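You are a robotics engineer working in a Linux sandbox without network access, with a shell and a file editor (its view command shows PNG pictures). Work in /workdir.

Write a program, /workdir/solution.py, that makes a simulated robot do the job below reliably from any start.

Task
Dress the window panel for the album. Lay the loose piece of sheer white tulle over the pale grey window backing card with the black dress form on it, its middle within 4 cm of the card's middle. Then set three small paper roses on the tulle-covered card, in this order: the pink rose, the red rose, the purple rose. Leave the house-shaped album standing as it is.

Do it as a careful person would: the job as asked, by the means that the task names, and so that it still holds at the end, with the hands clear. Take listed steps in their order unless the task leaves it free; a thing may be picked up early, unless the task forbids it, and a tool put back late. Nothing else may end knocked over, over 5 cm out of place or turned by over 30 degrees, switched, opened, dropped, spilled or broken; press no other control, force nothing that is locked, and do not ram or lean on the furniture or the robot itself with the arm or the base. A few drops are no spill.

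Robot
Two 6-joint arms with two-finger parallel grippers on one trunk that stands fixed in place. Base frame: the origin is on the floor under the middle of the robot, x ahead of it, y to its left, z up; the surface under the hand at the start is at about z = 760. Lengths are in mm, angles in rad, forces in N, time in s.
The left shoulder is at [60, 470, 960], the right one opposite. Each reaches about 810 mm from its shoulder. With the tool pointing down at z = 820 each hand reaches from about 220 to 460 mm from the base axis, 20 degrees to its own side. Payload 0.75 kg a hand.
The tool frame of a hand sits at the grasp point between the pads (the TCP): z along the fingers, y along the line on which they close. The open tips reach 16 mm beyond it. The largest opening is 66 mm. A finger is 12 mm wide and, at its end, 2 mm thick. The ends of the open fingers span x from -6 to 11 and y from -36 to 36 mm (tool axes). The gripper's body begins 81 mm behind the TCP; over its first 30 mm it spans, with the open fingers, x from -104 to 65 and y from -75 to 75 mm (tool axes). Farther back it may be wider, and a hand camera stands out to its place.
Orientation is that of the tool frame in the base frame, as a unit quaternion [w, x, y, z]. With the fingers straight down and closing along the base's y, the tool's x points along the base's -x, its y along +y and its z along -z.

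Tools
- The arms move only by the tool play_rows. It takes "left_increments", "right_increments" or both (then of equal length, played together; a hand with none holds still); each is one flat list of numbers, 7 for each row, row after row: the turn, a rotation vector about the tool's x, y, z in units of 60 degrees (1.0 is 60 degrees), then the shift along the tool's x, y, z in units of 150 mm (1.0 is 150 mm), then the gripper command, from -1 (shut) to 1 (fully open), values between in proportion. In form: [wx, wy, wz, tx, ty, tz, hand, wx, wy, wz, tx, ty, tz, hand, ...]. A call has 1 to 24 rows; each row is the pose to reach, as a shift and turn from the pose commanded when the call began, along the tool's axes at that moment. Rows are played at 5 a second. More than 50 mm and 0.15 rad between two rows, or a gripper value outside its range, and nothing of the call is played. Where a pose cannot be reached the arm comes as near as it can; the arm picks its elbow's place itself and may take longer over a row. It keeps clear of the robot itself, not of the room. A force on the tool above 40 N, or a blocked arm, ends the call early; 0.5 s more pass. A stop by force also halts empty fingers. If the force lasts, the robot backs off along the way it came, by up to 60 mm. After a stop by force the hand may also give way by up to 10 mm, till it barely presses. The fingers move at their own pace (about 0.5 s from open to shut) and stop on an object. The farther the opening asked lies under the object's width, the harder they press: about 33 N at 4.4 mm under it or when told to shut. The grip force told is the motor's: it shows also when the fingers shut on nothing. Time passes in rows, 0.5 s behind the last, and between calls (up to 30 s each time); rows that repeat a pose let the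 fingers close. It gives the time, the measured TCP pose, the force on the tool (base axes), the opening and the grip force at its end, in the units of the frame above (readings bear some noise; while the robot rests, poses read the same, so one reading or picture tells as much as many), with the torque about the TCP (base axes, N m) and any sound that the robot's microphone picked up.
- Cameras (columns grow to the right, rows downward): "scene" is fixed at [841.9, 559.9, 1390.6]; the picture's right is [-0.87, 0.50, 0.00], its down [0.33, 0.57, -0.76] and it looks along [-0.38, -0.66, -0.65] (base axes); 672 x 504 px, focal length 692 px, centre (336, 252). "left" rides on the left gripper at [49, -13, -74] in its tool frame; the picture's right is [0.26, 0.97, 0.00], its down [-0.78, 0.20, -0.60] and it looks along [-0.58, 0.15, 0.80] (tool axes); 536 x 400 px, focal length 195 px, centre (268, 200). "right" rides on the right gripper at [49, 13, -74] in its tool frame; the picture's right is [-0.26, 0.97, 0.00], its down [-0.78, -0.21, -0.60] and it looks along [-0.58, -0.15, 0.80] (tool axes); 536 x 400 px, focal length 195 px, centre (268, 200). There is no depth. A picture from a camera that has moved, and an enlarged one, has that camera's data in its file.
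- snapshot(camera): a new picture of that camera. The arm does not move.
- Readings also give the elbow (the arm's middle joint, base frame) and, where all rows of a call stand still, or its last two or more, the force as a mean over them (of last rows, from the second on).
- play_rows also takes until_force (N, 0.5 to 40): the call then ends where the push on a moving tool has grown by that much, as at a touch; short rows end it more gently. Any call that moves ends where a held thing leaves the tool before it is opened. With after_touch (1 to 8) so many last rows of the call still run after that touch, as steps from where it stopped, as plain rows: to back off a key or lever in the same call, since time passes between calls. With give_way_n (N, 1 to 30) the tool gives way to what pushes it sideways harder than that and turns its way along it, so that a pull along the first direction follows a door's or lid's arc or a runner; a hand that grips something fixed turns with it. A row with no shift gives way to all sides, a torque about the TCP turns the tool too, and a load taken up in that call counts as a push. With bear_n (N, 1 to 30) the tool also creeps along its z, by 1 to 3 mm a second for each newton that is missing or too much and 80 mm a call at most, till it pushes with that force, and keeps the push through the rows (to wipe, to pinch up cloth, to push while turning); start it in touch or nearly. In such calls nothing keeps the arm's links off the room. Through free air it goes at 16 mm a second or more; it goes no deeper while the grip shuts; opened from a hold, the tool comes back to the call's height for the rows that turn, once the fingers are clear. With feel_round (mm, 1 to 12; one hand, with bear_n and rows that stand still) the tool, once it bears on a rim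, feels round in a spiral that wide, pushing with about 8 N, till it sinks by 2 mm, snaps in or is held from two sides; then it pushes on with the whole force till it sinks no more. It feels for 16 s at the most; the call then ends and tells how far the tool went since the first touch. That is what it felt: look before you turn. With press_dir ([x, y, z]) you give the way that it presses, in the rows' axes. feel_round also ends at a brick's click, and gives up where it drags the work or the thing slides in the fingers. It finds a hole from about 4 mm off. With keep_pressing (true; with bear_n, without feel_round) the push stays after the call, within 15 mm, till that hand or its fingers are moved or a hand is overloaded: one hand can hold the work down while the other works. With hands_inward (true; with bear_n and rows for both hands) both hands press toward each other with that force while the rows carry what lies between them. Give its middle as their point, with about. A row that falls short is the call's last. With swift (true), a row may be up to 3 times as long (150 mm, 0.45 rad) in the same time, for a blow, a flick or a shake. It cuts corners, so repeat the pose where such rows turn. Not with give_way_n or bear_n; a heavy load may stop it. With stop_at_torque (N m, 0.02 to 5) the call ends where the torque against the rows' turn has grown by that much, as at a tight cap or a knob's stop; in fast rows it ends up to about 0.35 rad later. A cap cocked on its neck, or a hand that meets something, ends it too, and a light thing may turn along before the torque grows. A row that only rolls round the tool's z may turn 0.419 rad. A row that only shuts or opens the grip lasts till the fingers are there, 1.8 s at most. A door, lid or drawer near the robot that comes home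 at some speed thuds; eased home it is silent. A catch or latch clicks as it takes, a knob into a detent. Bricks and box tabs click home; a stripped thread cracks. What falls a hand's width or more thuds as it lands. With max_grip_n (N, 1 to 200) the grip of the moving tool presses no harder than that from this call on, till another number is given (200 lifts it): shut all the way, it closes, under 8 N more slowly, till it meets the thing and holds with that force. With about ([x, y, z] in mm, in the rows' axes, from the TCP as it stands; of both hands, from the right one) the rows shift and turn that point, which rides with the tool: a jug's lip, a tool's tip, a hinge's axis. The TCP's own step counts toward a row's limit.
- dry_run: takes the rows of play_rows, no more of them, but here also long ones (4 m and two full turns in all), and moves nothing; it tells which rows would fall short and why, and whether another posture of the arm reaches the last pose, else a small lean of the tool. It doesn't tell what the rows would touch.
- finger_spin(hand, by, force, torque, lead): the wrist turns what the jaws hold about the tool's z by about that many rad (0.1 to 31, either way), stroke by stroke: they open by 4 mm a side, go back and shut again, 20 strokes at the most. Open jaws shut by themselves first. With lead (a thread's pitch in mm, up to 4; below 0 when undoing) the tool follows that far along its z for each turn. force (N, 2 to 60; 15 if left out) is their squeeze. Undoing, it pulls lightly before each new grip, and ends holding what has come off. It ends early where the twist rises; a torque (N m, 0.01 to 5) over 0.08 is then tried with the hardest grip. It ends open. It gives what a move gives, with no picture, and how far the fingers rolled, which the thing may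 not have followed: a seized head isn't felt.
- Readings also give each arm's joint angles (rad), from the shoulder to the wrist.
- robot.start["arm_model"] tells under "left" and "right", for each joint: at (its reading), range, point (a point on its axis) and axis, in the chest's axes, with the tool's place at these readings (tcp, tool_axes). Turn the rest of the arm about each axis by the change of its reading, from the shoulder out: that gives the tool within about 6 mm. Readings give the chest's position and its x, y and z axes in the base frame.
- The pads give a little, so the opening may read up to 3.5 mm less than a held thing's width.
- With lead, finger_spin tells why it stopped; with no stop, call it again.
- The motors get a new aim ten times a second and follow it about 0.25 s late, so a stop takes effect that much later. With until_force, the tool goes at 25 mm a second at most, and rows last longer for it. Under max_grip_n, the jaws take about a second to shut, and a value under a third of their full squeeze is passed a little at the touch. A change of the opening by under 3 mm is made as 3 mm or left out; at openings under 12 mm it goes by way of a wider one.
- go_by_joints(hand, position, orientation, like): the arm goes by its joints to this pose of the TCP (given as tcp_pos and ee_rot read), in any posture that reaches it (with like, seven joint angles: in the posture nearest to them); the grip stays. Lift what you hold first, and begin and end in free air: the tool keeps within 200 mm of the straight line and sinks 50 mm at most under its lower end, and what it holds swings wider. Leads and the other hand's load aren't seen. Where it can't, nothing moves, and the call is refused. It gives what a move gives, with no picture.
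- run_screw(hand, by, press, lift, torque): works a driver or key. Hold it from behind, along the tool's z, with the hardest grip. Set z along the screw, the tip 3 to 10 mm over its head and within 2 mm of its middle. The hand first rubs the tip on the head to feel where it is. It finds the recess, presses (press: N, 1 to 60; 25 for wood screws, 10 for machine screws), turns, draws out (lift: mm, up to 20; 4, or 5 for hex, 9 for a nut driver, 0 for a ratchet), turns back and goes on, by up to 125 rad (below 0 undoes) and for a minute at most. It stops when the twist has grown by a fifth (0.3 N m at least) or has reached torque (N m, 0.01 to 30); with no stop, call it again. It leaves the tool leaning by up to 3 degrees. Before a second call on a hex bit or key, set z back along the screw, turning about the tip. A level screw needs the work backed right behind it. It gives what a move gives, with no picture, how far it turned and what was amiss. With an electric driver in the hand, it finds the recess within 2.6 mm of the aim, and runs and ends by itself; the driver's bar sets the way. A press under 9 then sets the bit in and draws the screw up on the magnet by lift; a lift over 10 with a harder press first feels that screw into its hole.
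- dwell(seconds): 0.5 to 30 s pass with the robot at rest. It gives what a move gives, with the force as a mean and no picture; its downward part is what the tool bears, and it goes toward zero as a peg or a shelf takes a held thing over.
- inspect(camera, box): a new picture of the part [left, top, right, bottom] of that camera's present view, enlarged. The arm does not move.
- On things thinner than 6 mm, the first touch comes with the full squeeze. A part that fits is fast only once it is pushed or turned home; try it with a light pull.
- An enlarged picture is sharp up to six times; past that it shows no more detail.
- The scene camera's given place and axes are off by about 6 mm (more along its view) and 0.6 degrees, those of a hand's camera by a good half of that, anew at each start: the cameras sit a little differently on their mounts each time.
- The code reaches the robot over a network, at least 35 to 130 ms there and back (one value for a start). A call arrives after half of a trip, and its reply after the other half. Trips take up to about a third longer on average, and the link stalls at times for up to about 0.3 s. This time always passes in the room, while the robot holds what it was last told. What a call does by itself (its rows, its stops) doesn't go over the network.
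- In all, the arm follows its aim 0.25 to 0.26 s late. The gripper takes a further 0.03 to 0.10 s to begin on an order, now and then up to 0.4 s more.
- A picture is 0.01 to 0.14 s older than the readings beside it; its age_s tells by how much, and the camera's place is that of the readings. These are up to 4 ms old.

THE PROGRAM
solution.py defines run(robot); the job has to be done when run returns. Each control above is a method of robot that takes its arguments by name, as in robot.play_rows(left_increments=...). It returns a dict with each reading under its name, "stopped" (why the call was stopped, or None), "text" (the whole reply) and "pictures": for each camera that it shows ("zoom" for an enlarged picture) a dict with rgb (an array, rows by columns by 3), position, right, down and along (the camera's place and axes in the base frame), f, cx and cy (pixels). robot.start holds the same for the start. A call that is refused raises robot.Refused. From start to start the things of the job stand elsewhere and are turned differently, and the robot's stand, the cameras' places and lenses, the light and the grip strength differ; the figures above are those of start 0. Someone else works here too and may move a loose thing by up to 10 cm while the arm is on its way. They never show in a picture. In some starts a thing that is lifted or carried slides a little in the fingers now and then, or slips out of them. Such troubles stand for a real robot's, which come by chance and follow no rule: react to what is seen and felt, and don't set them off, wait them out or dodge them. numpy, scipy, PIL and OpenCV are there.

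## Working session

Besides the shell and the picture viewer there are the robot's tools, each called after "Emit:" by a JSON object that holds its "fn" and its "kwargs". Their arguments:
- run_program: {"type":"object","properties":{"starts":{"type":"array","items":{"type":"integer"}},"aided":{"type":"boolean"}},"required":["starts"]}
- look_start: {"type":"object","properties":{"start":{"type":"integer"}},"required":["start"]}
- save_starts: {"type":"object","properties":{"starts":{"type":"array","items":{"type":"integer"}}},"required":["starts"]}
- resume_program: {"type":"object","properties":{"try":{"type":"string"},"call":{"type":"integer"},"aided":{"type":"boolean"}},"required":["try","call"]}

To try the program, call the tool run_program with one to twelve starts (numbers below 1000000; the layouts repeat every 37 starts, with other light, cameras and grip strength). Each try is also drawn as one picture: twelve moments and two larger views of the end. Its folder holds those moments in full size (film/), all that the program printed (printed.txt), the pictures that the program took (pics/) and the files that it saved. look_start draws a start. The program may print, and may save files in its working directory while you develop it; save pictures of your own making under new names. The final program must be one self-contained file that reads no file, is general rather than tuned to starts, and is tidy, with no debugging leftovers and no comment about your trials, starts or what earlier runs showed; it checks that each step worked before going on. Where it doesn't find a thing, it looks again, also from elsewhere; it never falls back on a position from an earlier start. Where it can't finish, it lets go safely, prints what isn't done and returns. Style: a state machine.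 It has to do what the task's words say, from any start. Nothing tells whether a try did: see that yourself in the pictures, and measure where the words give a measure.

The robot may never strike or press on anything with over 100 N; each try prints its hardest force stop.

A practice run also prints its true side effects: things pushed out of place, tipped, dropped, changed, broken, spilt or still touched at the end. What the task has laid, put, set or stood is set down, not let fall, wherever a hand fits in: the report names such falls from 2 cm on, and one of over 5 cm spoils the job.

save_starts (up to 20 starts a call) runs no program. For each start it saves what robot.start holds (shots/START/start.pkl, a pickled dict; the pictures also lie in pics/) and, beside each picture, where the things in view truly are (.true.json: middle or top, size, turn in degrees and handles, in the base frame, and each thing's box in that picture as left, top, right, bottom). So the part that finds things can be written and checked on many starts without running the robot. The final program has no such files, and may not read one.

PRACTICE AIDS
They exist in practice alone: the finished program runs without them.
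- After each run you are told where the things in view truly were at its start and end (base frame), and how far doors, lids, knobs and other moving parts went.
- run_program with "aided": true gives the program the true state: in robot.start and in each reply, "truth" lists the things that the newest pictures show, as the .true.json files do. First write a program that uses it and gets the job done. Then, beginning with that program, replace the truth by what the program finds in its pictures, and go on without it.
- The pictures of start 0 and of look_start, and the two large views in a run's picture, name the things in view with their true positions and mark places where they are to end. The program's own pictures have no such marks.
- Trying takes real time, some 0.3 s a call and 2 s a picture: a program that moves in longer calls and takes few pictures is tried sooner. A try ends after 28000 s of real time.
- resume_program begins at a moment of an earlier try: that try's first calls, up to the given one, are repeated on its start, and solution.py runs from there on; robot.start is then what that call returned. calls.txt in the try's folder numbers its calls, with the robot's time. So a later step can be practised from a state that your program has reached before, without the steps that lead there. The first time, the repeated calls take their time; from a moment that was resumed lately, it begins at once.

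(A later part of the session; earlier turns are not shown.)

```bash
cd /workdir && ls && ls runs | tail -20 && wc -l src/*.py dev/devlog.py && cat src/j_job.py
```

```text
__pycache__
dev
pics
runs
shots
solution.py
src
start0
005_start37
006_start11
006_start15
006_start21
007_start21
008_start11
008_start15
008_start21
009_start2
010_start12
010_start3
011_start1
011_start4
011_start6
011_start7
011_start9
012_start6
013_start14
013_start18
013_start5
  130 src/a_head.py
   74 src/b_card.py
   79 src/c_match.py
   58 src/d_rose.py
   46 src/e_tulle.py
   45 src/f_kin.py
  148 src/g_arm.py
  150 src/h_eyes.py
  102 src/i_plan.py
  390 src/j_job.py
   48 dev/devlog.py
 1270 total


# ---------------------------------------------------------------- the job

TABLE_MIDDLE = np.array([450.0, 0.0])
LONGEST_REACH = 750.0
LOOK_Z = TABLE_Z + 120
WORK_LEAN = np.radians(27)
PINCH_OPENING = 33.0
PINCH_INSET = 23.0
TULLE_MATCH = 0.45
TULLE_HELD = 1.1
ROSE_OPENING = 38.0
ROSE_GRIP = 8.0
ROSE_PITCH = 27.0
MOST_VISITS = 8


class Unfinished(Exception):
    """The job can't go on."""


class Job:
    """The state machine. Each state is a method that returns the next state, or None when all is done."""

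    def __init__(self, robot):
        self.robot = robot
        self.arms = [Arm(robot, side) for side in ("left", "right")]
        self.arm = self.eyes = self.planner = None
        self.lookouts = []
        self.survey = []
        self.card = self.approach = self.overlook = self.bare_views = None
        self.tulle = self.rose = self.transfer = None
        self.not_tulle = []
        self.tulle_is_laid = False
        self.set_roses = []
        self.visits = Counter()

    def run(self):
        state = self.clear_the_view
        try:
            while state is not None:
                self.visits[state, len(self.set_roses)] += 1
                note("STATE", state.__name__)
                if self.visits[state, len(self.set_roses)] > MOST_VISITS:
                    raise Unfinished("the step '%s' keeps failing" % state.__name__.replace("_", " "))
                state = state()
        except (Unfinished, self.robot.Refused) as reason:
            left = ["lay the tulle"] * (not self.tulle_is_laid)
            left += ["set the %s rose" % colour for colour in ROSE_ORDER[len(self.set_roses):]]
            print("Not done: %s (%s)." % (", ".join(left), reason))
        self.withdraw()

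    def withdraw(self):
        """Set down whatever is still held, and take the hand away."""
        if self.arm is None:
            return
        if self.arm.asked_opening == 0:
            self.arm.lower(self.arm.stance.at(CARD_Z + 5), CARD_Z)
            self.arm.grip(ROSE_OPENING)
        self.planner.travel(Stance(self.arm.linkage.shoulder[:2] + [270, 0], CLEAR_Z, 0.0, 0.0))

    # ---- looking

    def look_at(self, spot, height=LOOK_Z, heading=None, lean=0.0):
        """A hand picture of the spot, as a list that is empty where the hand can't get there."""
        stance = self.planner.viewpoint(spot, height, self.arm.outward(spot) if heading is None else heading, lean)
        return self.look_from(stance) if stance else []

    def look_from(self, stance):
        if not self.planner.travel(stance):
            return []
        if self.arm.asked_opening < FULL_OPENING:
            self.arm.grip(FULL_OPENING)
        return [self.eyes.hand()]

    def zoom_at(self, spot, radius):
        return [self.eyes.zoom(spot, radius)] if self.eyes.scene_is_tied else []

    def pan(self, spot):
        """Hand pictures from high above, turning from left to right."""
        shoulder, outward = self.arm.linkage.shoulder[:2], self.arm.outward(spot)
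        place = shoulder + np.clip(norm(spot - shoulder) - 150, 340, 440) * toward(outward)
        return [view for swing in np.radians([75, 45, 15, -15, -45, -75])
                for view in self.look_from(Stance(place, CLEAR_Z, outward + swing, np.radians(20)))]

    def view_card(self):
        """Pictures of the card, always from the same stance so that they can be compared. Notes where it lies."""
        stance, spot = self.overlook
        views = self.look_from(stance) or self.look_from(stance)
        if not views:
            raise Unfinished("the hand can't get to look at the card")
        views += self.zoom_at(spot, 150)
        seen = [find_card(view, self.card.middle, 120) for view in views]
        note("  card", seen)
        self.card = next((card for card in seen if card.score > CARD_MATCH), self.card)
        return views

    def surface_at(self, place):
        return CARD_Z + 1 if depth_inside(place, self.card, CARD_SIZE) > -5 else TABLE_Z

    # ---- getting ready

    def clear_the_view(self):
        for arm in self.arms:
            rest(arm)
        scene = View(self.robot.snapshot(camera="scene")["pictures"]["scene"])
        card = find_card(scene, TABLE_MIDDLE, 600)
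        self.card = card if card.score > CARD_MATCH else None
        strongest = {colour_of(blossom): blossom.place for blossom in reversed(find_blossoms(scene, TABLE_MIDDLE, 850))
                     if min(arm.distance(blossom.place) for arm in self.arms) < LONGEST_REACH}
        places = [*strongest.values(), self.card.middle if self.card else TABLE_MIDDLE]
        note("  first", card, strongest)
        for arm in sorted(self.arms, key=lambda arm: sum(arm.distance(place) for place in places)):
            self.lookouts += [(arm, places[-1]), (arm, arm.linkage.shoulder[:2] + [400, 0])]
        return self.look_around

    def look_around(self):
        if not self.lookouts:
            raise Unfinished("the card wasn't found")
        if self.arm is not None:
            rest(self.arm)
        self.arm, spot = self.lookouts.pop(0)
        self.eyes, self.planner = Eyes(self.robot, self.arm), Planner(self.arm)
        self.survey = self.pan(spot)
        views = self.look_at(spot, CLEAR_Z)
        for view in views + self.survey:
            self.card = find_card(view, spot, 300)
            if self.card.score > CARD_MATCH and self.arm.distance(self.card.middle) < LONGEST_REACH:
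                return self.calibrate
        return self.look_around

    def calibrate(self):
        high_views = self.survey[2:4] + self.look_at(self.card.middle, CLEAR_Z)
        for view in self.survey:
            self.eyes.tie_by_fingertips(view)
        for view in high_views + [self.eyes.zoom(self.card.middle, 190)]:
            self.card = self.eyes.tie_by_card(view, self.card)
        self.map_tall_things()
        for height, swing, lean in ((140, 0, 10), (110, 40, 15), (100, -40, 20), (85, 0, 35)):
            for view in self.look_at(self.card.middle, TABLE_Z + height, self.approach + np.radians(swing), np.radians(lean)):
                self.eyes.tie_by_fingertips(view)
                self.card = self.eyes.tie_by_card(view, self.card)
        agreeing = self.eyes.tie_by_texture(self.card.middle)
        note("cal", agreeing, len(self.eyes.card_sightings), len(self.eyes.tip_sightings), self.eyes.scene_is_tied, np.degrees(self.eyes.errors[:6]), self.eyes.errors[9:12])
        if agreeing < 50:
            return self.look_around
        self.map_tall_things()
        stance = self.planner.viewpoint(self.card.middle, LOOK_Z, self.approach, 0.0)
        if stance is None:
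            return self.look_around
        self.overlook = stance, self.card.middle
        self.bare_views = self.view_card()
        return self.search_tulle

    def map_tall_things(self):
        """Note what stands on the table, and the side from which the card is best reached."""
        views = [self.eyes.correct(view) for view in self.survey]
        self.planner.avoid([raised_points(first, second) for first, second in zip(views, views[1:])])
        outward = self.arm.outward(self.card.middle)
        stances = [Stance(self.card.middle, CARD_Z, outward + swing, lean)
                   for swing in np.radians(np.arange(-120, 121, 10)) for lean in WORK_LEAN + np.radians([0, 10, 20])]
        self.approach = min(stances, key=lambda stance: self.planner.cost(stance) + 0.5 * (stance.heading - outward) ** 2
                            + 10 * (stance.lean - WORK_LEAN) ** 2).heading
        note("  tall", self.planner.tall_things.n, "approach", np.degrees(self.approach))

    # ---- the tulle

    def search_tulle(self):
        views = (self.survey or self.pan(self.card.middle)) + [self.eyes.scene()]
        self.survey = []
        grid = Grid(self.card.middle, 380, 2.0)
        possible = (self.arm.distance(grid.xy) < LONGEST_REACH) & (grid.xy[..., 0] > STAND_CORNER[0])
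        for place in self.not_tulle:
            possible &= norm(grid.xy - place) > 30
        self.tulle = fit_tulle(outline_evidence(views, grid, self.card), grid, possible - 1.0)
        note("  tulle?", self.tulle)
        return self.locate_tulle

    def locate_tulle(self):
        expected = self.tulle.middle
        grid = Grid(expected, 190, 1.0)
        from_card = norm(expected - self.card.middle)
        evidence, views = 0.0, []
        if self.transfer or from_card < 130:
            views = self.view_card()
            evidence = veil_evidence(self.bare_views, views, grid) * (norm(grid.xy - self.card.middle) < 115)
        if from_card > 60:
            views = self.look_at(expected) + self.zoom_at(expected, 150)
        evidence = evidence + outline_evidence(views, grid, self.card)
        seen = fit_tulle(evidence, grid, -0.1 * np.tanh(norm(grid.xy - expected) / 40))
        note("  tulle", seen, "expected", expected, "off card", norm(seen.middle - self.card.middle))
        if seen.score < TULLE_MATCH:
            self.not_tulle.append(expected)
            return self.search_tulle
        self.tulle = seen
        self.tulle_is_laid = norm(seen.middle - self.card.middle) < 28
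        return self.find_rose if self.tulle_is_laid else self.pinch_tulle

    def plan_tulle(self):
        """Pinch it across a corner, so that the crease stays away from its middle, and lay it square on the card."""
        plans = []
        twist = wrap(2 * (self.card.angle - self.tulle.angle)) / 2
        for corner in rectangle(TULLE_SIZE - 2 * PINCH_INSET):
            offset = plane_turn(self.tulle.angle) @ corner
            diagonal = self.tulle.angle + np.arctan2(*np.sign(corner[::-1]))
            for heading in diagonal + np.radians([-90, 90]):
                takes = [(30 * (lean - WORK_LEAN) ** 2, Stance(self.tulle.middle + offset, TABLE_Z, heading, lean))
                         for lean in np.radians(np.arange(15, 46, 4))]
                lays = [(4 * skew ** 2, Stance(self.card.middle + plane_turn(twist + skew) @ offset, CARD_Z, heading + twist + skew, lean))
                        for lean in np.radians(np.arange(15, 48, 4)) for skew in np.radians(np.arange(-60, 61, 15))]
                pair = self.planner.best_pair(takes, lays, lambda take, lay: 10 * (take.lean - lay.lean) ** 2)
                if pair:
                    trailing = -np.cos(diagonal - bearing(self.tulle.middle, self.card.middle))
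                    plans.append((sum(map(self.planner.cost, pair)) + 4 * (pair[1].heading - heading - twist) ** 2 + trailing, pair))
        if not plans:
            raise Unfinished("the tulle is out of reach")
        return min(plans, key=lambda plan: plan[0])[1]

    def pinch_tulle(self):
        take, lay = self.plan_tulle()
        self.arm.grip(PINCH_OPENING)
        if not self.planner.travel(take.at(TABLE_Z + 24)):
            return self.locate_tulle
        if norm(self.tulle.middle - self.card.middle) > 130:
            grid = Grid(self.tulle.middle, 190, 2.0)
            evidence = outline_evidence([self.eyes.hand()] + self.zoom_at(self.tulle.middle, 150), grid, self.card)
            seen = fit_tulle(evidence, grid, -0.2 * (norm(grid.xy - self.tulle.middle) > 8))
            note("  still", seen)
            if norm(seen.middle - self.tulle.middle) > 8:
                self.tulle = seen if seen.score > TULLE_MATCH - 0.2 else self.tulle
                return self.locate_tulle
        self.transfer = take, lay
        self.arm.lower(take.at(TABLE_Z - 8), self.surface_at(take.place))
        self.arm.grip(0)
        note("  pinch", self.arm.opening, self.arm.stance.height)
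        if self.arm.move(take.at(CARRY_Z), pace=8) and self.arm.opening > TULLE_HELD:
            return self.lay_tulle
        self.release_tulle(take)
        return self.locate_tulle

    def lay_tulle(self):
        take, lay = self.transfer
        carried = self.arm.move(lay.at(CARRY_Z), pace=12)
        self.release_tulle(lay if carried else self.arm.stance)
        hand = self.arm.stance
        self.tulle = self.tulle._replace(middle=hand.place + plane_turn(hand.heading - take.heading) @ (self.tulle.middle - take.place))
        return self.locate_tulle

    def release_tulle(self, stance):
        surface = self.surface_at(stance.place)
        self.arm.lower(stance.at(surface + 3), surface)
        self.arm.grip(PINCH_OPENING + 8)
        self.arm.move(stance.at(TABLE_Z + 60), pace=10)

    # ---- the roses

    def loose_blossoms(self, view, near, reach):
        return [blossom for blossom in find_blossoms(view, near, reach, self.surface_at(near))
                if all(norm(blossom.place - rose.place) > 13 for rose in self.set_roses)]

    def wanted(self, blossoms):
        """Those that may be the next rose: by the look that it had from close by, else by its colour."""
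        if self.rose_warmth is None:
            return [blossom for blossom in blossoms if colour_of(blossom) == ROSE_ORDER[len(self.set_roses)]]
        return sorted((blossom for blossom in blossoms if abs(min(blossom.warmth, 0.9) - min(self.rose_warmth, 0.9)) < 0.3),
                      key=lambda blossom: abs(blossom.warmth - self.rose_warmth) - blossom.strength)

    def find_rose(self):
        """The rose counts as found once two views from different places show it on the same spot of the table."""
        self.rose_warmth = None
        earlier = self.loose_blossoms(self.eyes.scene(), self.arm.linkage.shoulder[:2], LONGEST_REACH + 30)
        spots = [blossom.place for blossom in self.wanted(earlier)[:2]]
        spots += [self.card.middle + 240 * toward(self.approach + swing) for swing in np.radians([180, 120, -120, 60, -60])]
        for look in range(10):
            if not spots:
                break
            spot = spots.pop(0)
            for view in self.look_at(spot, CLEAR_Z, self.arm.outward(spot) + 0.5 * (look % 2), 0.3 * (look % 2)):
                seen = self.loose_blossoms(view, spot, 280)
                note("  rose?", spot, seen[:4])
                for blossom in self.wanted(seen)[:2]:
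                    if any(norm(blossom.place - other.place) < (12 if self.eyes.scene_is_tied else 28) for other in earlier):
                        self.rose = blossom
                        return self.pick_rose
                    spots.insert(0, blossom.place)
                earlier += seen
        raise Unfinished("the %s rose wasn't found" % ROSE_ORDER[len(self.set_roses)])

    def rose_spot(self):
        """The roses stand in a row that is filled from its far end, where card and tulle overlap most."""
        middle = (self.card.middle + self.tulle.middle) / 2
        row = [middle + ROSE_PITCH * (along * toward(self.approach) + across * toward(self.approach + np.pi / 2))
               for across in (0, -1.2, 1.2) for along in (1, 0, -1)]
        return next(spot for spot in row if all(norm(spot - rose.place) > 22 for rose in self.set_roses))

    def plan_rose(self, neighbours):
        def round_rose(place, height, heading, lean):
            return Stance(place + 7 * np.sin(lean) * toward(heading), height, heading, lean)

        def crowding(stance, others):
            fingers = stance.place + np.outer([-1, 1], toward(stance.heading + np.pi / 2)) * (ROSE_OPENING / 2 + 2)
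            return sum((max(0, 21 - norm(fingers - other.place).min()) / 3) ** 2 for other in others)

        leans = np.radians(np.arange(7, 48, 4))
        takes = [round_rose(self.rose.place, self.surface_at(self.rose.place) + 1, heading, lean)
                 for heading in np.radians(np.arange(0, 360, 15)) for lean in leans]
        puts = [round_rose(self.rose_spot(), CARD_Z, self.approach + swing, lean)
                for swing in np.radians(np.arange(-30, 31, 10)) for lean in leans[2:]]
        pair = self.planner.best_pair(
            [(crowding(take, neighbours), take) for take in takes],
            [(crowding(put, self.set_roses) + 3 * (put.heading - self.approach) ** 2 + 20 * (put.lean - WORK_LEAN) ** 2, put) for put in puts],
            lambda take, put: 12 * (take.lean - put.lean) ** 2 + 0.1 * wrap(take.heading - put.heading) ** 2)
        if pair is None:
            raise Unfinished("the %s rose is out of reach" % ROSE_ORDER[len(self.set_roses)])
        return pair

    def on_panel(self, place):
        return depth_inside(place, self.card, CARD_SIZE) > 8 and depth_inside(place, self.tulle, TULLE_SIZE) > 4

    def pick_rose(self):
        take, put = self.plan_rose([])
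        self.arm.grip(ROSE_OPENING)
        for height, tolerance in ((70, 25), (22, 5)):
            if not self.planner.travel(take.at(take.height + height)):
                return self.find_rose
            blossoms = self.loose_blossoms(self.eyes.hand(), self.rose.place, 130)
            seen = self.wanted(blossoms)
            note("  rose", height, self.rose.place, blossoms[:3])
            if not seen:
                return self.find_rose
            shift = seen[0].place - self.rose.place
            self.rose, self.rose_warmth = seen[0], seen[0].warmth
            if self.on_panel(self.rose.place):
                return self.check_rose
            if norm(shift) > tolerance:
                return self.pick_rose
            if height > 50:
                take, put = self.plan_rose([other for other in blossoms if other is not self.rose] + self.set_roses)
            else:
                take = take._replace(place=take.place + shift)
        self.transfer = take, put
        if self.arm.lower(take, take.height - 1):
            self.close_on_rose()
        if self.arm.move(take.at(CARRY_Z), pace=8) and self.holds_rose():
            return self.set_rose
        return self.pick_rose

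    def close_on_rose(self):
        """Shut gently; where the fingertips rub on the table, ease them off it."""
        for _ in range(5):
            self.arm.grip(0, ROSE_GRIP)
            note("  grip", self.arm.opening, self.arm.stance.height)
            if self.arm.opening < ROSE_WIDTH + 1.5:
                return
            self.arm.ease(2.0)

    def holds_rose(self):
        return ROSE_WIDTH - 14 < self.arm.opening < ROSE_WIDTH + 3

    def set_rose(self):
        """The rose is let go just over the tulle, which would shoot out from under it if it were pressed."""
        take, put = self.transfer
        hang = 11 * abs(np.sin(put.lean - take.lean))
        arrived = self.arm.move(put.at(CARRY_Z), pace=18) and self.holds_rose()
        if arrived or self.holds_rose():
            self.arm.lower((put if arrived else self.arm.stance).at(CARD_Z + 6 + hang), CARD_Z + 1)
        note("  release", self.arm.opening, self.arm.stance.height, peek())
        self.rose = self.rose._replace(place=self.arm.stance.place)
        self.arm.grip(ROSE_WIDTH + 9)
        self.arm.move(self.arm.stance.at(TABLE_Z + 55), pace=8)
        return self.check_rose if arrived else self.pick_rose

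    def check_rose(self):
        views = self.view_card()
        for view in views:
            blossoms = self.loose_blossoms(view, self.card.middle, 120)
            note("  check", self.rose.place, blossoms[:3])
            near = [blossom for blossom in blossoms if norm(blossom.place - self.rose.place) < 15] or self.wanted(blossoms)
            if near:
                self.rose = near[0]
                if not self.on_panel(self.rose.place):
                    return self.pick_rose
                self.set_roses.append(self.rose)
                return self.find_rose if len(self.set_roses) < len(ROSE_ORDER) else None
        return self.find_rose


def run(robot):
    Job(robot).run()
```

```bash
cd /workdir && cat src/a_head.py src/b_card.py src/c_match.py src/d_rose.py src/e_tulle.py
```

```text
"""Dress the window panel: lay the tulle over the card, then set the pink, red and purple roses on it."""
from collections import Counter, namedtuple

import cv2
import numpy as np
from scipy.spatial import cKDTree
from scipy.spatial.transform import Rotation

TABLE_Z = 760.0
CARD_Z = TABLE_Z + 3.0
CARD_SIZE = np.array([92.0, 116.0])
TULLE_SIZE = np.array([82.0, 108.0])
ROSE_WIDTH = 20.5
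ROSE_Z = 5.5
ROSE_ORDER = ("pink", "red", "purple")
FULL_OPENING = 66.0


# ---------------------------------------------------------------- geometry

def turn(vector):
    return Rotation.from_rotvec(vector).as_matrix()


def turn_vector(matrix):
    return Rotation.from_matrix(matrix).as_rotvec()


def plane_turn(angle):
    return np.array([[np.cos(angle), -np.sin(angle)], [np.sin(angle), np.cos(angle)]])


def wrap(angle):
    return (angle + np.pi) % (2 * np.pi) - np.pi


def norm(vectors):
    return np.linalg.norm(vectors, axis=-1)


def toward(angle):
    return np.array([np.cos(angle), np.sin(angle)])


def bearing(origin, target):
    return np.arctan2(target[1] - origin[1], target[0] - origin[0])


def at_height(xy, z):
    xy = np.asarray(xy, float)[..., :2]
    return np.concatenate([xy, np.full(xy.shape[:-1] + (1,), float(z))], axis=-1)


def tool_axes(heading, lean):
    """Fingers pointing down and leaning toward the heading, with a level closing line."""
    return turn([0, 0, heading]) @ turn([0, -lean, 0]) @ np.diag([-1.0, 1.0, -1.0])


def blur(image, sigma):
    return cv2.GaussianBlur(np.float32(image), (0, 0), sigma)


def masked_blur(image, mask, sigma):
    weight = np.float32(mask)
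    total = np.maximum(blur(weight, sigma), 1e-4)
    if image.ndim == 3:
        weight, total = weight[..., None], total[..., None]
    return blur(image * weight, sigma) / total


def disc(radius):
    size = 2 * int(round(radius)) + 1
    return cv2.getStructuringElement(cv2.MORPH_ELLIPSE, (size, size))


def grow(mask, radius):
    return cv2.dilate(np.uint8(mask), disc(radius)) > 0


class Grid:
    """A square raster on the table: rows run along the base's x, columns along its y."""

    def __init__(self, centre, half, step):
        self.step = step
        self.size = 2 * int(round(half / step)) + 1
        self.origin = np.asarray(centre, float)[:2] - step * (self.size // 2)
        self.xy = self.place(np.moveaxis(np.indices((self.size, self.size)), 0, -1))

    def place(self, cell):
        return self.origin + self.step * np.asarray(cell, float)

    def cell(self, xy):
        return (np.asarray(xy, float)[..., :2] - self.origin) / self.step


class View:
    """A picture with its camera. `hidden` marks the pixels that show the robot itself."""

    def __init__(self, picture):
        self.rgb = np.ascontiguousarray(picture["rgb"])
        self.position = np.array(picture["position"], float)
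        axes = np.array([picture["right"], picture["down"], picture["along"]], float).T
        self.axes = Rotation.from_matrix(axes).as_matrix()
        self.focal = float(picture["f"])
        self.centre = np.array([picture["cx"], picture["cy"]], float) - 0.5
        self.hidden = np.zeros(self.rgb.shape[:2], bool)

    def project(self, points, pose=None):
        position, axes = pose or (self.position, self.axes)
        local = (np.asarray(points, float) - position) @ axes
        return self.centre + self.focal * local[..., :2] / np.maximum(local[..., 2:], 1e-2)

    def rays(self, pixels, axes=None):
        local = at_height((np.asarray(pixels, float) - self.centre) / self.focal, 1.0)
        return local @ (self.axes if axes is None else axes).T

    def ground(self, pixels, z, pose=None):
        position, axes = pose or (self.position, self.axes)
        rays = self.rays(pixels, axes)
        return position + rays * (z - position[2]) / np.minimum(rays[..., 2:], -1e-3)

    def from_above(self, grid, z):
        """The picture redrawn on the grid: colours, where they are valid, and mm per pixel."""
        pixels = np.float32(np.clip(self.project(at_height(grid.xy, z)), -1e4, 1e4))
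        along_x, along_y = (np.gradient(pixels, axis=axis) / grid.step for axis in (0, 1))
        area = np.abs(along_x[..., 0] * along_y[..., 1] - along_x[..., 1] * along_y[..., 0])
        coarseness = np.maximum(norm(along_x), norm(along_y)) / np.maximum(area, 1e-6)
        colours = cv2.remap(blur(self.rgb, 0.6), pixels, None, cv2.INTER_LINEAR)
        valid = cv2.remap(np.uint8(~self.hidden) * 255, pixels, None, cv2.INTER_LINEAR) == 255
        return colours, valid, coarseness


# ---------------------------------------------------------------- finding the card

CARD_MATCH = 0.8
FORM_OFFSET = -22.7
FORM_PROFILE = [(46, 1.1), (37, 1.3), (31, 12.5), (28, 13.5), (22, 10), (15, 7), (10, 8), (3, 12.5),
                (-5, 14), (-8, 14), (-8.1, 2.2), (-33, 2.2), (-33.1, 5), (-35, 5)]

Sheet = namedtuple("Sheet", "middle angle score")


def depth_inside(places, sheet, size):
    """How far places lie inside the edge of a rectangular sheet; below zero they are outside."""
    return (size / 2 - np.abs((places - sheet.middle) @ plane_turn(sheet.angle))).min(axis=-1)


def ink_on(colours, step):
    """How much darker than the paper round it each place is."""
    grey = colours.mean(axis=2)
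    paper = cv2.morphologyEx(grey, cv2.MORPH_CLOSE, disc(20 / step))
    return (paper - grey) / (paper + 20)


def drawn(outline, angle, half, step):
    """A filled outline (mm), turned by the angle, on a raster of the given half size."""
    size = 2 * int(half / step) + 1
    cells = np.asarray(outline, float) @ plane_turn(angle).T / step + size // 2
    canvas = np.zeros((3 * size, 3 * size), np.float32)
    cv2.fillPoly(canvas, [np.int32(np.round((3 * cells[:, ::-1] + 1) * 16))], 1.0, shift=4)
    return cv2.resize(canvas, (size, size), interpolation=cv2.INTER_AREA)


def rectangle(size):
    return np.array([[1, 1], [1, -1], [-1, -1], [-1, 1]]) * np.asarray(size) / 2


def correlate(image, kernel):
    return cv2.filter2D(np.float32(image), -1, np.float32(kernel), borderType=cv2.BORDER_CONSTANT)


def masked_match(image, valid, pattern, window, noise, least_seen):
    """Normalised correlation with the pattern, over the valid part of its window."""
    weight = np.float32(valid)
    count = np.maximum(correlate(weight, window), 1.0)
    mean_image = correlate(weight * image, window) / count
    mean_pattern = correlate(weight, window * pattern) / count
    cross = correlate(weight * image, window * pattern) / count - mean_image * mean_pattern
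    spread_image = np.maximum(correlate(weight * image ** 2, window) / count - mean_image ** 2, 0)
    spread_pattern = np.maximum(correlate(weight, window * pattern ** 2) / count - mean_pattern ** 2, 1e-4)
    score = cross / np.sqrt((spread_image + noise ** 2) * spread_pattern)
    seen = np.minimum(count / window.sum(), correlate(weight, window * pattern) / (window * pattern).sum())
    return np.where(seen > least_seen, score, 0.0)


def find_card(view, near, reach, angles=np.radians(np.arange(0, 360, 10))):
    """Middle, angle and match score of the card, found by the dress form printed on it."""
    form = [(u, FORM_OFFSET + v) for u, v in FORM_PROFILE]
    form += [(u, FORM_OFFSET - v) for u, v in reversed(FORM_PROFILE)]
    surround = rectangle([88, 66]) + [0, FORM_OFFSET + 4]
    best = Sheet(np.asarray(near, float)[:2], 0.0, 0.0)
    for step, half in ((3.0, reach + 80), (1.0, 110)):
        grid = Grid(best.middle, half, step)
        colours, valid, _ = view.from_above(grid, CARD_Z)
        ink = blur(ink_on(colours, step), 1.0)
        best = best._replace(score=0.0)
        for angle in angles:
            pattern = blur(drawn(form, angle, 75, step), 1.0)
            score = masked_match(ink, valid, pattern, drawn(surround, angle, 75, step), 0.06, 0.55)
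            cell = np.unravel_index(score.argmax(), score.shape)
            if score[cell] > best.score:
                best = Sheet(grid.place(cell), wrap(angle), float(score[cell]))
        angles = best.angle + np.radians(np.add.outer([0, 180], np.arange(-7.5, 8, 1.5))).ravel()
    return best


# ---------------------------------------------------------------- matching two views of the table

def table_texture(view, grid, sigma):
    colours, valid, coarseness = view.from_above(grid, TABLE_Z + 1)
    valid &= coarseness < 2.5 * sigma
    shade = np.log(colours.mean(axis=2) + 25)
    cells = sigma / grid.step
    return masked_blur(shade, valid, cells) - masked_blur(shade, valid, 4 * cells), valid


def common_spots(first, second, grid, reach):
    """Where two textures show the same spots of the table, searched within the reach (mm)."""
    (texture_a, valid_a), (texture_b, valid_b) = first, second
    texture_b = np.float32(texture_b * valid_b)
    half, span = int(15 / grid.step), int(np.ceil(reach / grid.step))
    usable = cv2.erode(np.uint8(valid_a & valid_b), np.ones((2 * half + 1,) * 2, np.uint8)) > 0
    edge = half + span
    cells_a, cells_b = [], []
    for row in range(edge, grid.size - edge, half):
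        for col in range(edge, grid.size - edge, half):
            patch = texture_a[row - half:row + half + 1, col - half:col + half + 1]
            if not usable[row, col] or patch.std() < 0.003:
                continue
            area = texture_b[row - edge:row + edge + 1, col - edge:col + edge + 1]
            score = cv2.matchTemplate(area, patch, cv2.TM_CCOEFF_NORMED)
            i, j = np.unravel_index(score.argmax(), score.shape)
            if score[i, j] < 0.7 or not (0 < i < 2 * span and 0 < j < 2 * span):
                continue
            peak = score[i - 1:i + 2, j - 1:j + 2]
            slope = np.array([peak[2, 1] - peak[0, 1], peak[1, 2] - peak[1, 0]]) / 2
            skew = (peak[0, 2] + peak[2, 0] - peak[0, 0] - peak[2, 2]) / 4
            bend = np.array([[2 * peak[1, 1] - peak[0, 1] - peak[2, 1], skew],
                             [skew, 2 * peak[1, 1] - peak[1, 0] - peak[1, 2]]])
            weak, strong = np.linalg.eigvalsh(bend)
            if weak > 0.15 * strong:
                cells_a.append((row, col))
                cells_b.append((row + i - span, col + j - span) + np.linalg.solve(bend, slope))
    return [at_height(grid.place(np.reshape(cells, (-1, 2))), TABLE_Z + 1) for cells in (cells_a, cells_b)]


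def robust_fit(misfit, guess, spread):
    """Parameters with a zero-mean prior that make the misfit small, where outliers count little."""
    scaled = guess / spread
    for _ in range(6):
        error = misfit(scaled * spread)
        slopes = np.array([misfit((scaled + 1e-3 * unit) * spread) - error for unit in np.eye(len(spread))]) / 1e-3
        weighted = slopes / (1 + (error / 2) ** 2)
        scaled = scaled - np.linalg.solve(weighted @ slopes.T + np.eye(len(spread)), weighted @ error + scaled)
    return scaled * spread


def raised_points(first, second):
    """Points that stand well above the table, triangulated from two nearby views."""
    pixels = np.moveaxis(np.indices(first.hidden.shape)[::-1], 0, -1)
    same_on_table = np.float32(second.project(first.ground(pixels, TABLE_Z)))
    greys = [np.uint8(16 * np.sqrt(blur(view.rgb.mean(axis=2), 0.7))) for view in (first, second)]
    greys[1] = cv2.remap(greys[1], same_on_table, None, cv2.INTER_LINEAR, borderMode=cv2.BORDER_REPLICATE)
    blocked = grow(first.hidden | (cv2.remap(np.uint8(~second.hidden), same_on_table, None, cv2.INTER_NEAREST) == 0), 6)
    corners = cv2.goodFeaturesToTrack(greys[0], 900, 0.003, 4, mask=np.uint8(~blocked))
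    if corners is None:
        return np.zeros((0, 3))
    moved = cv2.calcOpticalFlowPyrLK(greys[0], greys[1], corners, None, winSize=(13, 13), maxLevel=2)[0]
    back = cv2.calcOpticalFlowPyrLK(greys[1], greys[0], moved, None, winSize=(13, 13), maxLevel=2)[0]
    rays_a = first.rays(corners[:, 0])
    rays_b = first.ground(moved[:, 0], TABLE_Z) - second.position
    across, baseline = np.cross(rays_a, rays_b), second.position - first.position
    depth = (np.cross(baseline, rays_b) * across).sum(axis=1) / np.maximum(norm(across) ** 2, 1e-9)
    gap = np.abs(across @ baseline) / np.maximum(norm(across), 1e-9)
    points = first.position + depth[:, None] * rays_a
    sound = (norm(back - corners)[:, 0] < 0.5) & (gap * first.focal < 0.8 * depth) & (depth < 550)
    return points[sound & (points[:, 2] > TABLE_Z + 45) & (points[:, 2] < first.position[2] - 90)]


def without_strays(points):
    if len(points) == 0:
        return points
    return points[cKDTree(points).query_ball_point(points, 25, return_length=True) >= 5]


# ---------------------------------------------------------------- finding the roses

Blossom = namedtuple("Blossom", "place strength warmth ground_warmth")


def tints(colours):
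    """How magenta and how warm colours are, whatever their brightness."""
    red, green, blue = np.moveaxis(np.log(colours + 10.0), -1, 0)
    return (red + blue) / 2 - green, red - blue


def find_blossoms(view, near, reach, surface=TABLE_Z):
    """Rose-sized spots that are more magenta than the table round them, the strongest first."""
    grid = Grid(near, reach + 25, 2.0)
    colours, valid, _ = view.from_above(grid, surface + ROSE_Z)
    magenta = tints(masked_blur(colours, valid, 1.0))[0]
    middle = masked_blur(magenta, valid, 2.0)
    contrast = np.float32((middle - masked_blur(magenta, valid, 7.0)) * valid)
    peaks = (contrast > 0.04) & (contrast == cv2.dilate(contrast, disc(6))) & (norm(grid.xy - near[:2]) < reach)
    found = (measure_blossom(view, place, surface) for place in grid.xy[peaks])
    blossoms = []
    for blossom in sorted(filter(None, found), key=lambda blossom: -blossom.strength):
        if all(norm(blossom.place - other.place) > 14 for other in blossoms):
            blossoms.append(blossom)
    return blossoms


def measure_blossom(view, place, surface):
    grid = Grid(place, 34, 0.8)
    colours, valid, coarseness = view.from_above(grid, surface + ROSE_Z)
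    magenta, warmth = tints(masked_blur(colours, valid, 1.5))
    sight = at_height(place, surface) - view.position
    along = sight[:2] / max(norm(sight[:2]), 1e-6)
    smear = min(2.5 * norm(sight[:2]) / abs(sight[2]), 8.0)
    for _ in range(5):
        offset = grid.xy - place
        radius = norm(offset - np.clip(offset @ along, -smear, smear)[..., None] * along)
        heart, rim = (radius < 6) & valid, (radius > 15) & (radius < 21) & valid
        if heart.sum() < 0.6 * (radius < 6).sum() or rim.sum() < 200:
            return None
        ground, busy_ground = np.percentile(magenta[rim], [40, 72])
        body = np.clip((magenta - ground) / max(magenta[heart].mean() - ground, 1e-3) * 4 - 1, 0, 1)
        body *= valid & (radius < 13)
        place = place + (offset * body[..., None]).sum(axis=(0, 1)) / max(body.sum(), 1.0)
    strength = magenta[heart].mean() - busy_ground
    if strength < 0.1 or body.sum() * grid.step ** 2 < 150:
        return None
    return Blossom(place, strength, tints(colours[heart].mean(axis=0))[1], np.median(warmth[rim]))


def colour_of(blossom):
    """Beside the wooden table the red rose looks warmer, the purple one cooler and the pink one alike."""
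    difference = blossom.warmth - blossom.ground_warmth
    if difference > 0.33:
        return "red"
    return "purple" if difference < -0.65 * blossom.strength else "pink"


# ---------------------------------------------------------------- finding the tulle

def outline_evidence(views, grid, card):
    """On the bare table the tulle shows as a cooler patch. Summed over a patch, this gives how well its edge shows."""
    slopes, count = 0.0, 0.0
    for view in views:
        colours, valid, coarseness = view.from_above(grid, TABLE_Z + 2)
        valid &= blur(colours.max(axis=2), 1.0) > 30
        usable = ~grow(~valid, 4 / grid.step) & (coarseness < 6) & (depth_inside(grid.xy, card, CARD_SIZE) < -12)
        slope = np.dstack(np.gradient(masked_blur(tints(colours)[1], valid, 2.5 / grid.step), grid.step))
        slopes = slopes + slope * (usable * norm(slope) / (norm(slope) ** 2 + 0.008 ** 2))[..., None]
        count = count + usable
    slopes = slopes / np.maximum(count, 1)[..., None]
    spread = np.gradient(slopes[..., 0], axis=0) + np.gradient(slopes[..., 1], axis=1)
    return spread * grid.step / (2 * TULLE_SIZE.sum())


def print_depth(view, grid):
    """How dark the print is that lies on or next to each place, and where that can be seen."""
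    colours, valid, coarseness = view.from_above(grid, TABLE_Z + 2)
    depth = cv2.dilate(blur(ink_on(colours, grid.step), 1.0 / grid.step), disc(4 / grid.step))
    return depth, ~grow(~valid, 7 / grid.step) & (coarseness < 3)


def veil_evidence(bare_views, views, grid):
    """On the mat and the card the tulle shows only by paling their print. Above zero where it has done so."""
    votes, weights = 0.0, 0.0
    for bare_view, view in zip(bare_views, views):
        (bare, bare_valid), (now, valid) = print_depth(bare_view, grid), print_depth(view, grid)
        weight = np.clip((bare - 0.04) / 0.08, 0, 1) * (bare_valid & valid)
        votes = votes + weight * np.clip((0.87 - now / np.maximum(bare, 0.01)) / 0.1, -1, 1)
        weights = weights + weight
    return votes / np.maximum(weights, 1) * grid.step ** 2 / (0.3 * TULLE_SIZE.prod())


def fit_tulle(evidence, grid, bias=0.0):
    """The tulle-sized rectangle that takes in the most evidence."""
    best = Sheet(grid.xy[0, 0], 0.0, -np.inf)
    for angle in np.radians(np.arange(-90, 90, 5)):
        score = correlate(evidence, blur(drawn(rectangle(TULLE_SIZE), angle, 80, grid.step), 2.0 / grid.step)) + bias
        cell = np.unravel_index(score.argmax(), score.shape)
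        if score[cell] > best.score:
            best = Sheet(grid.place(cell), angle, float(score[cell]))
    return best
```

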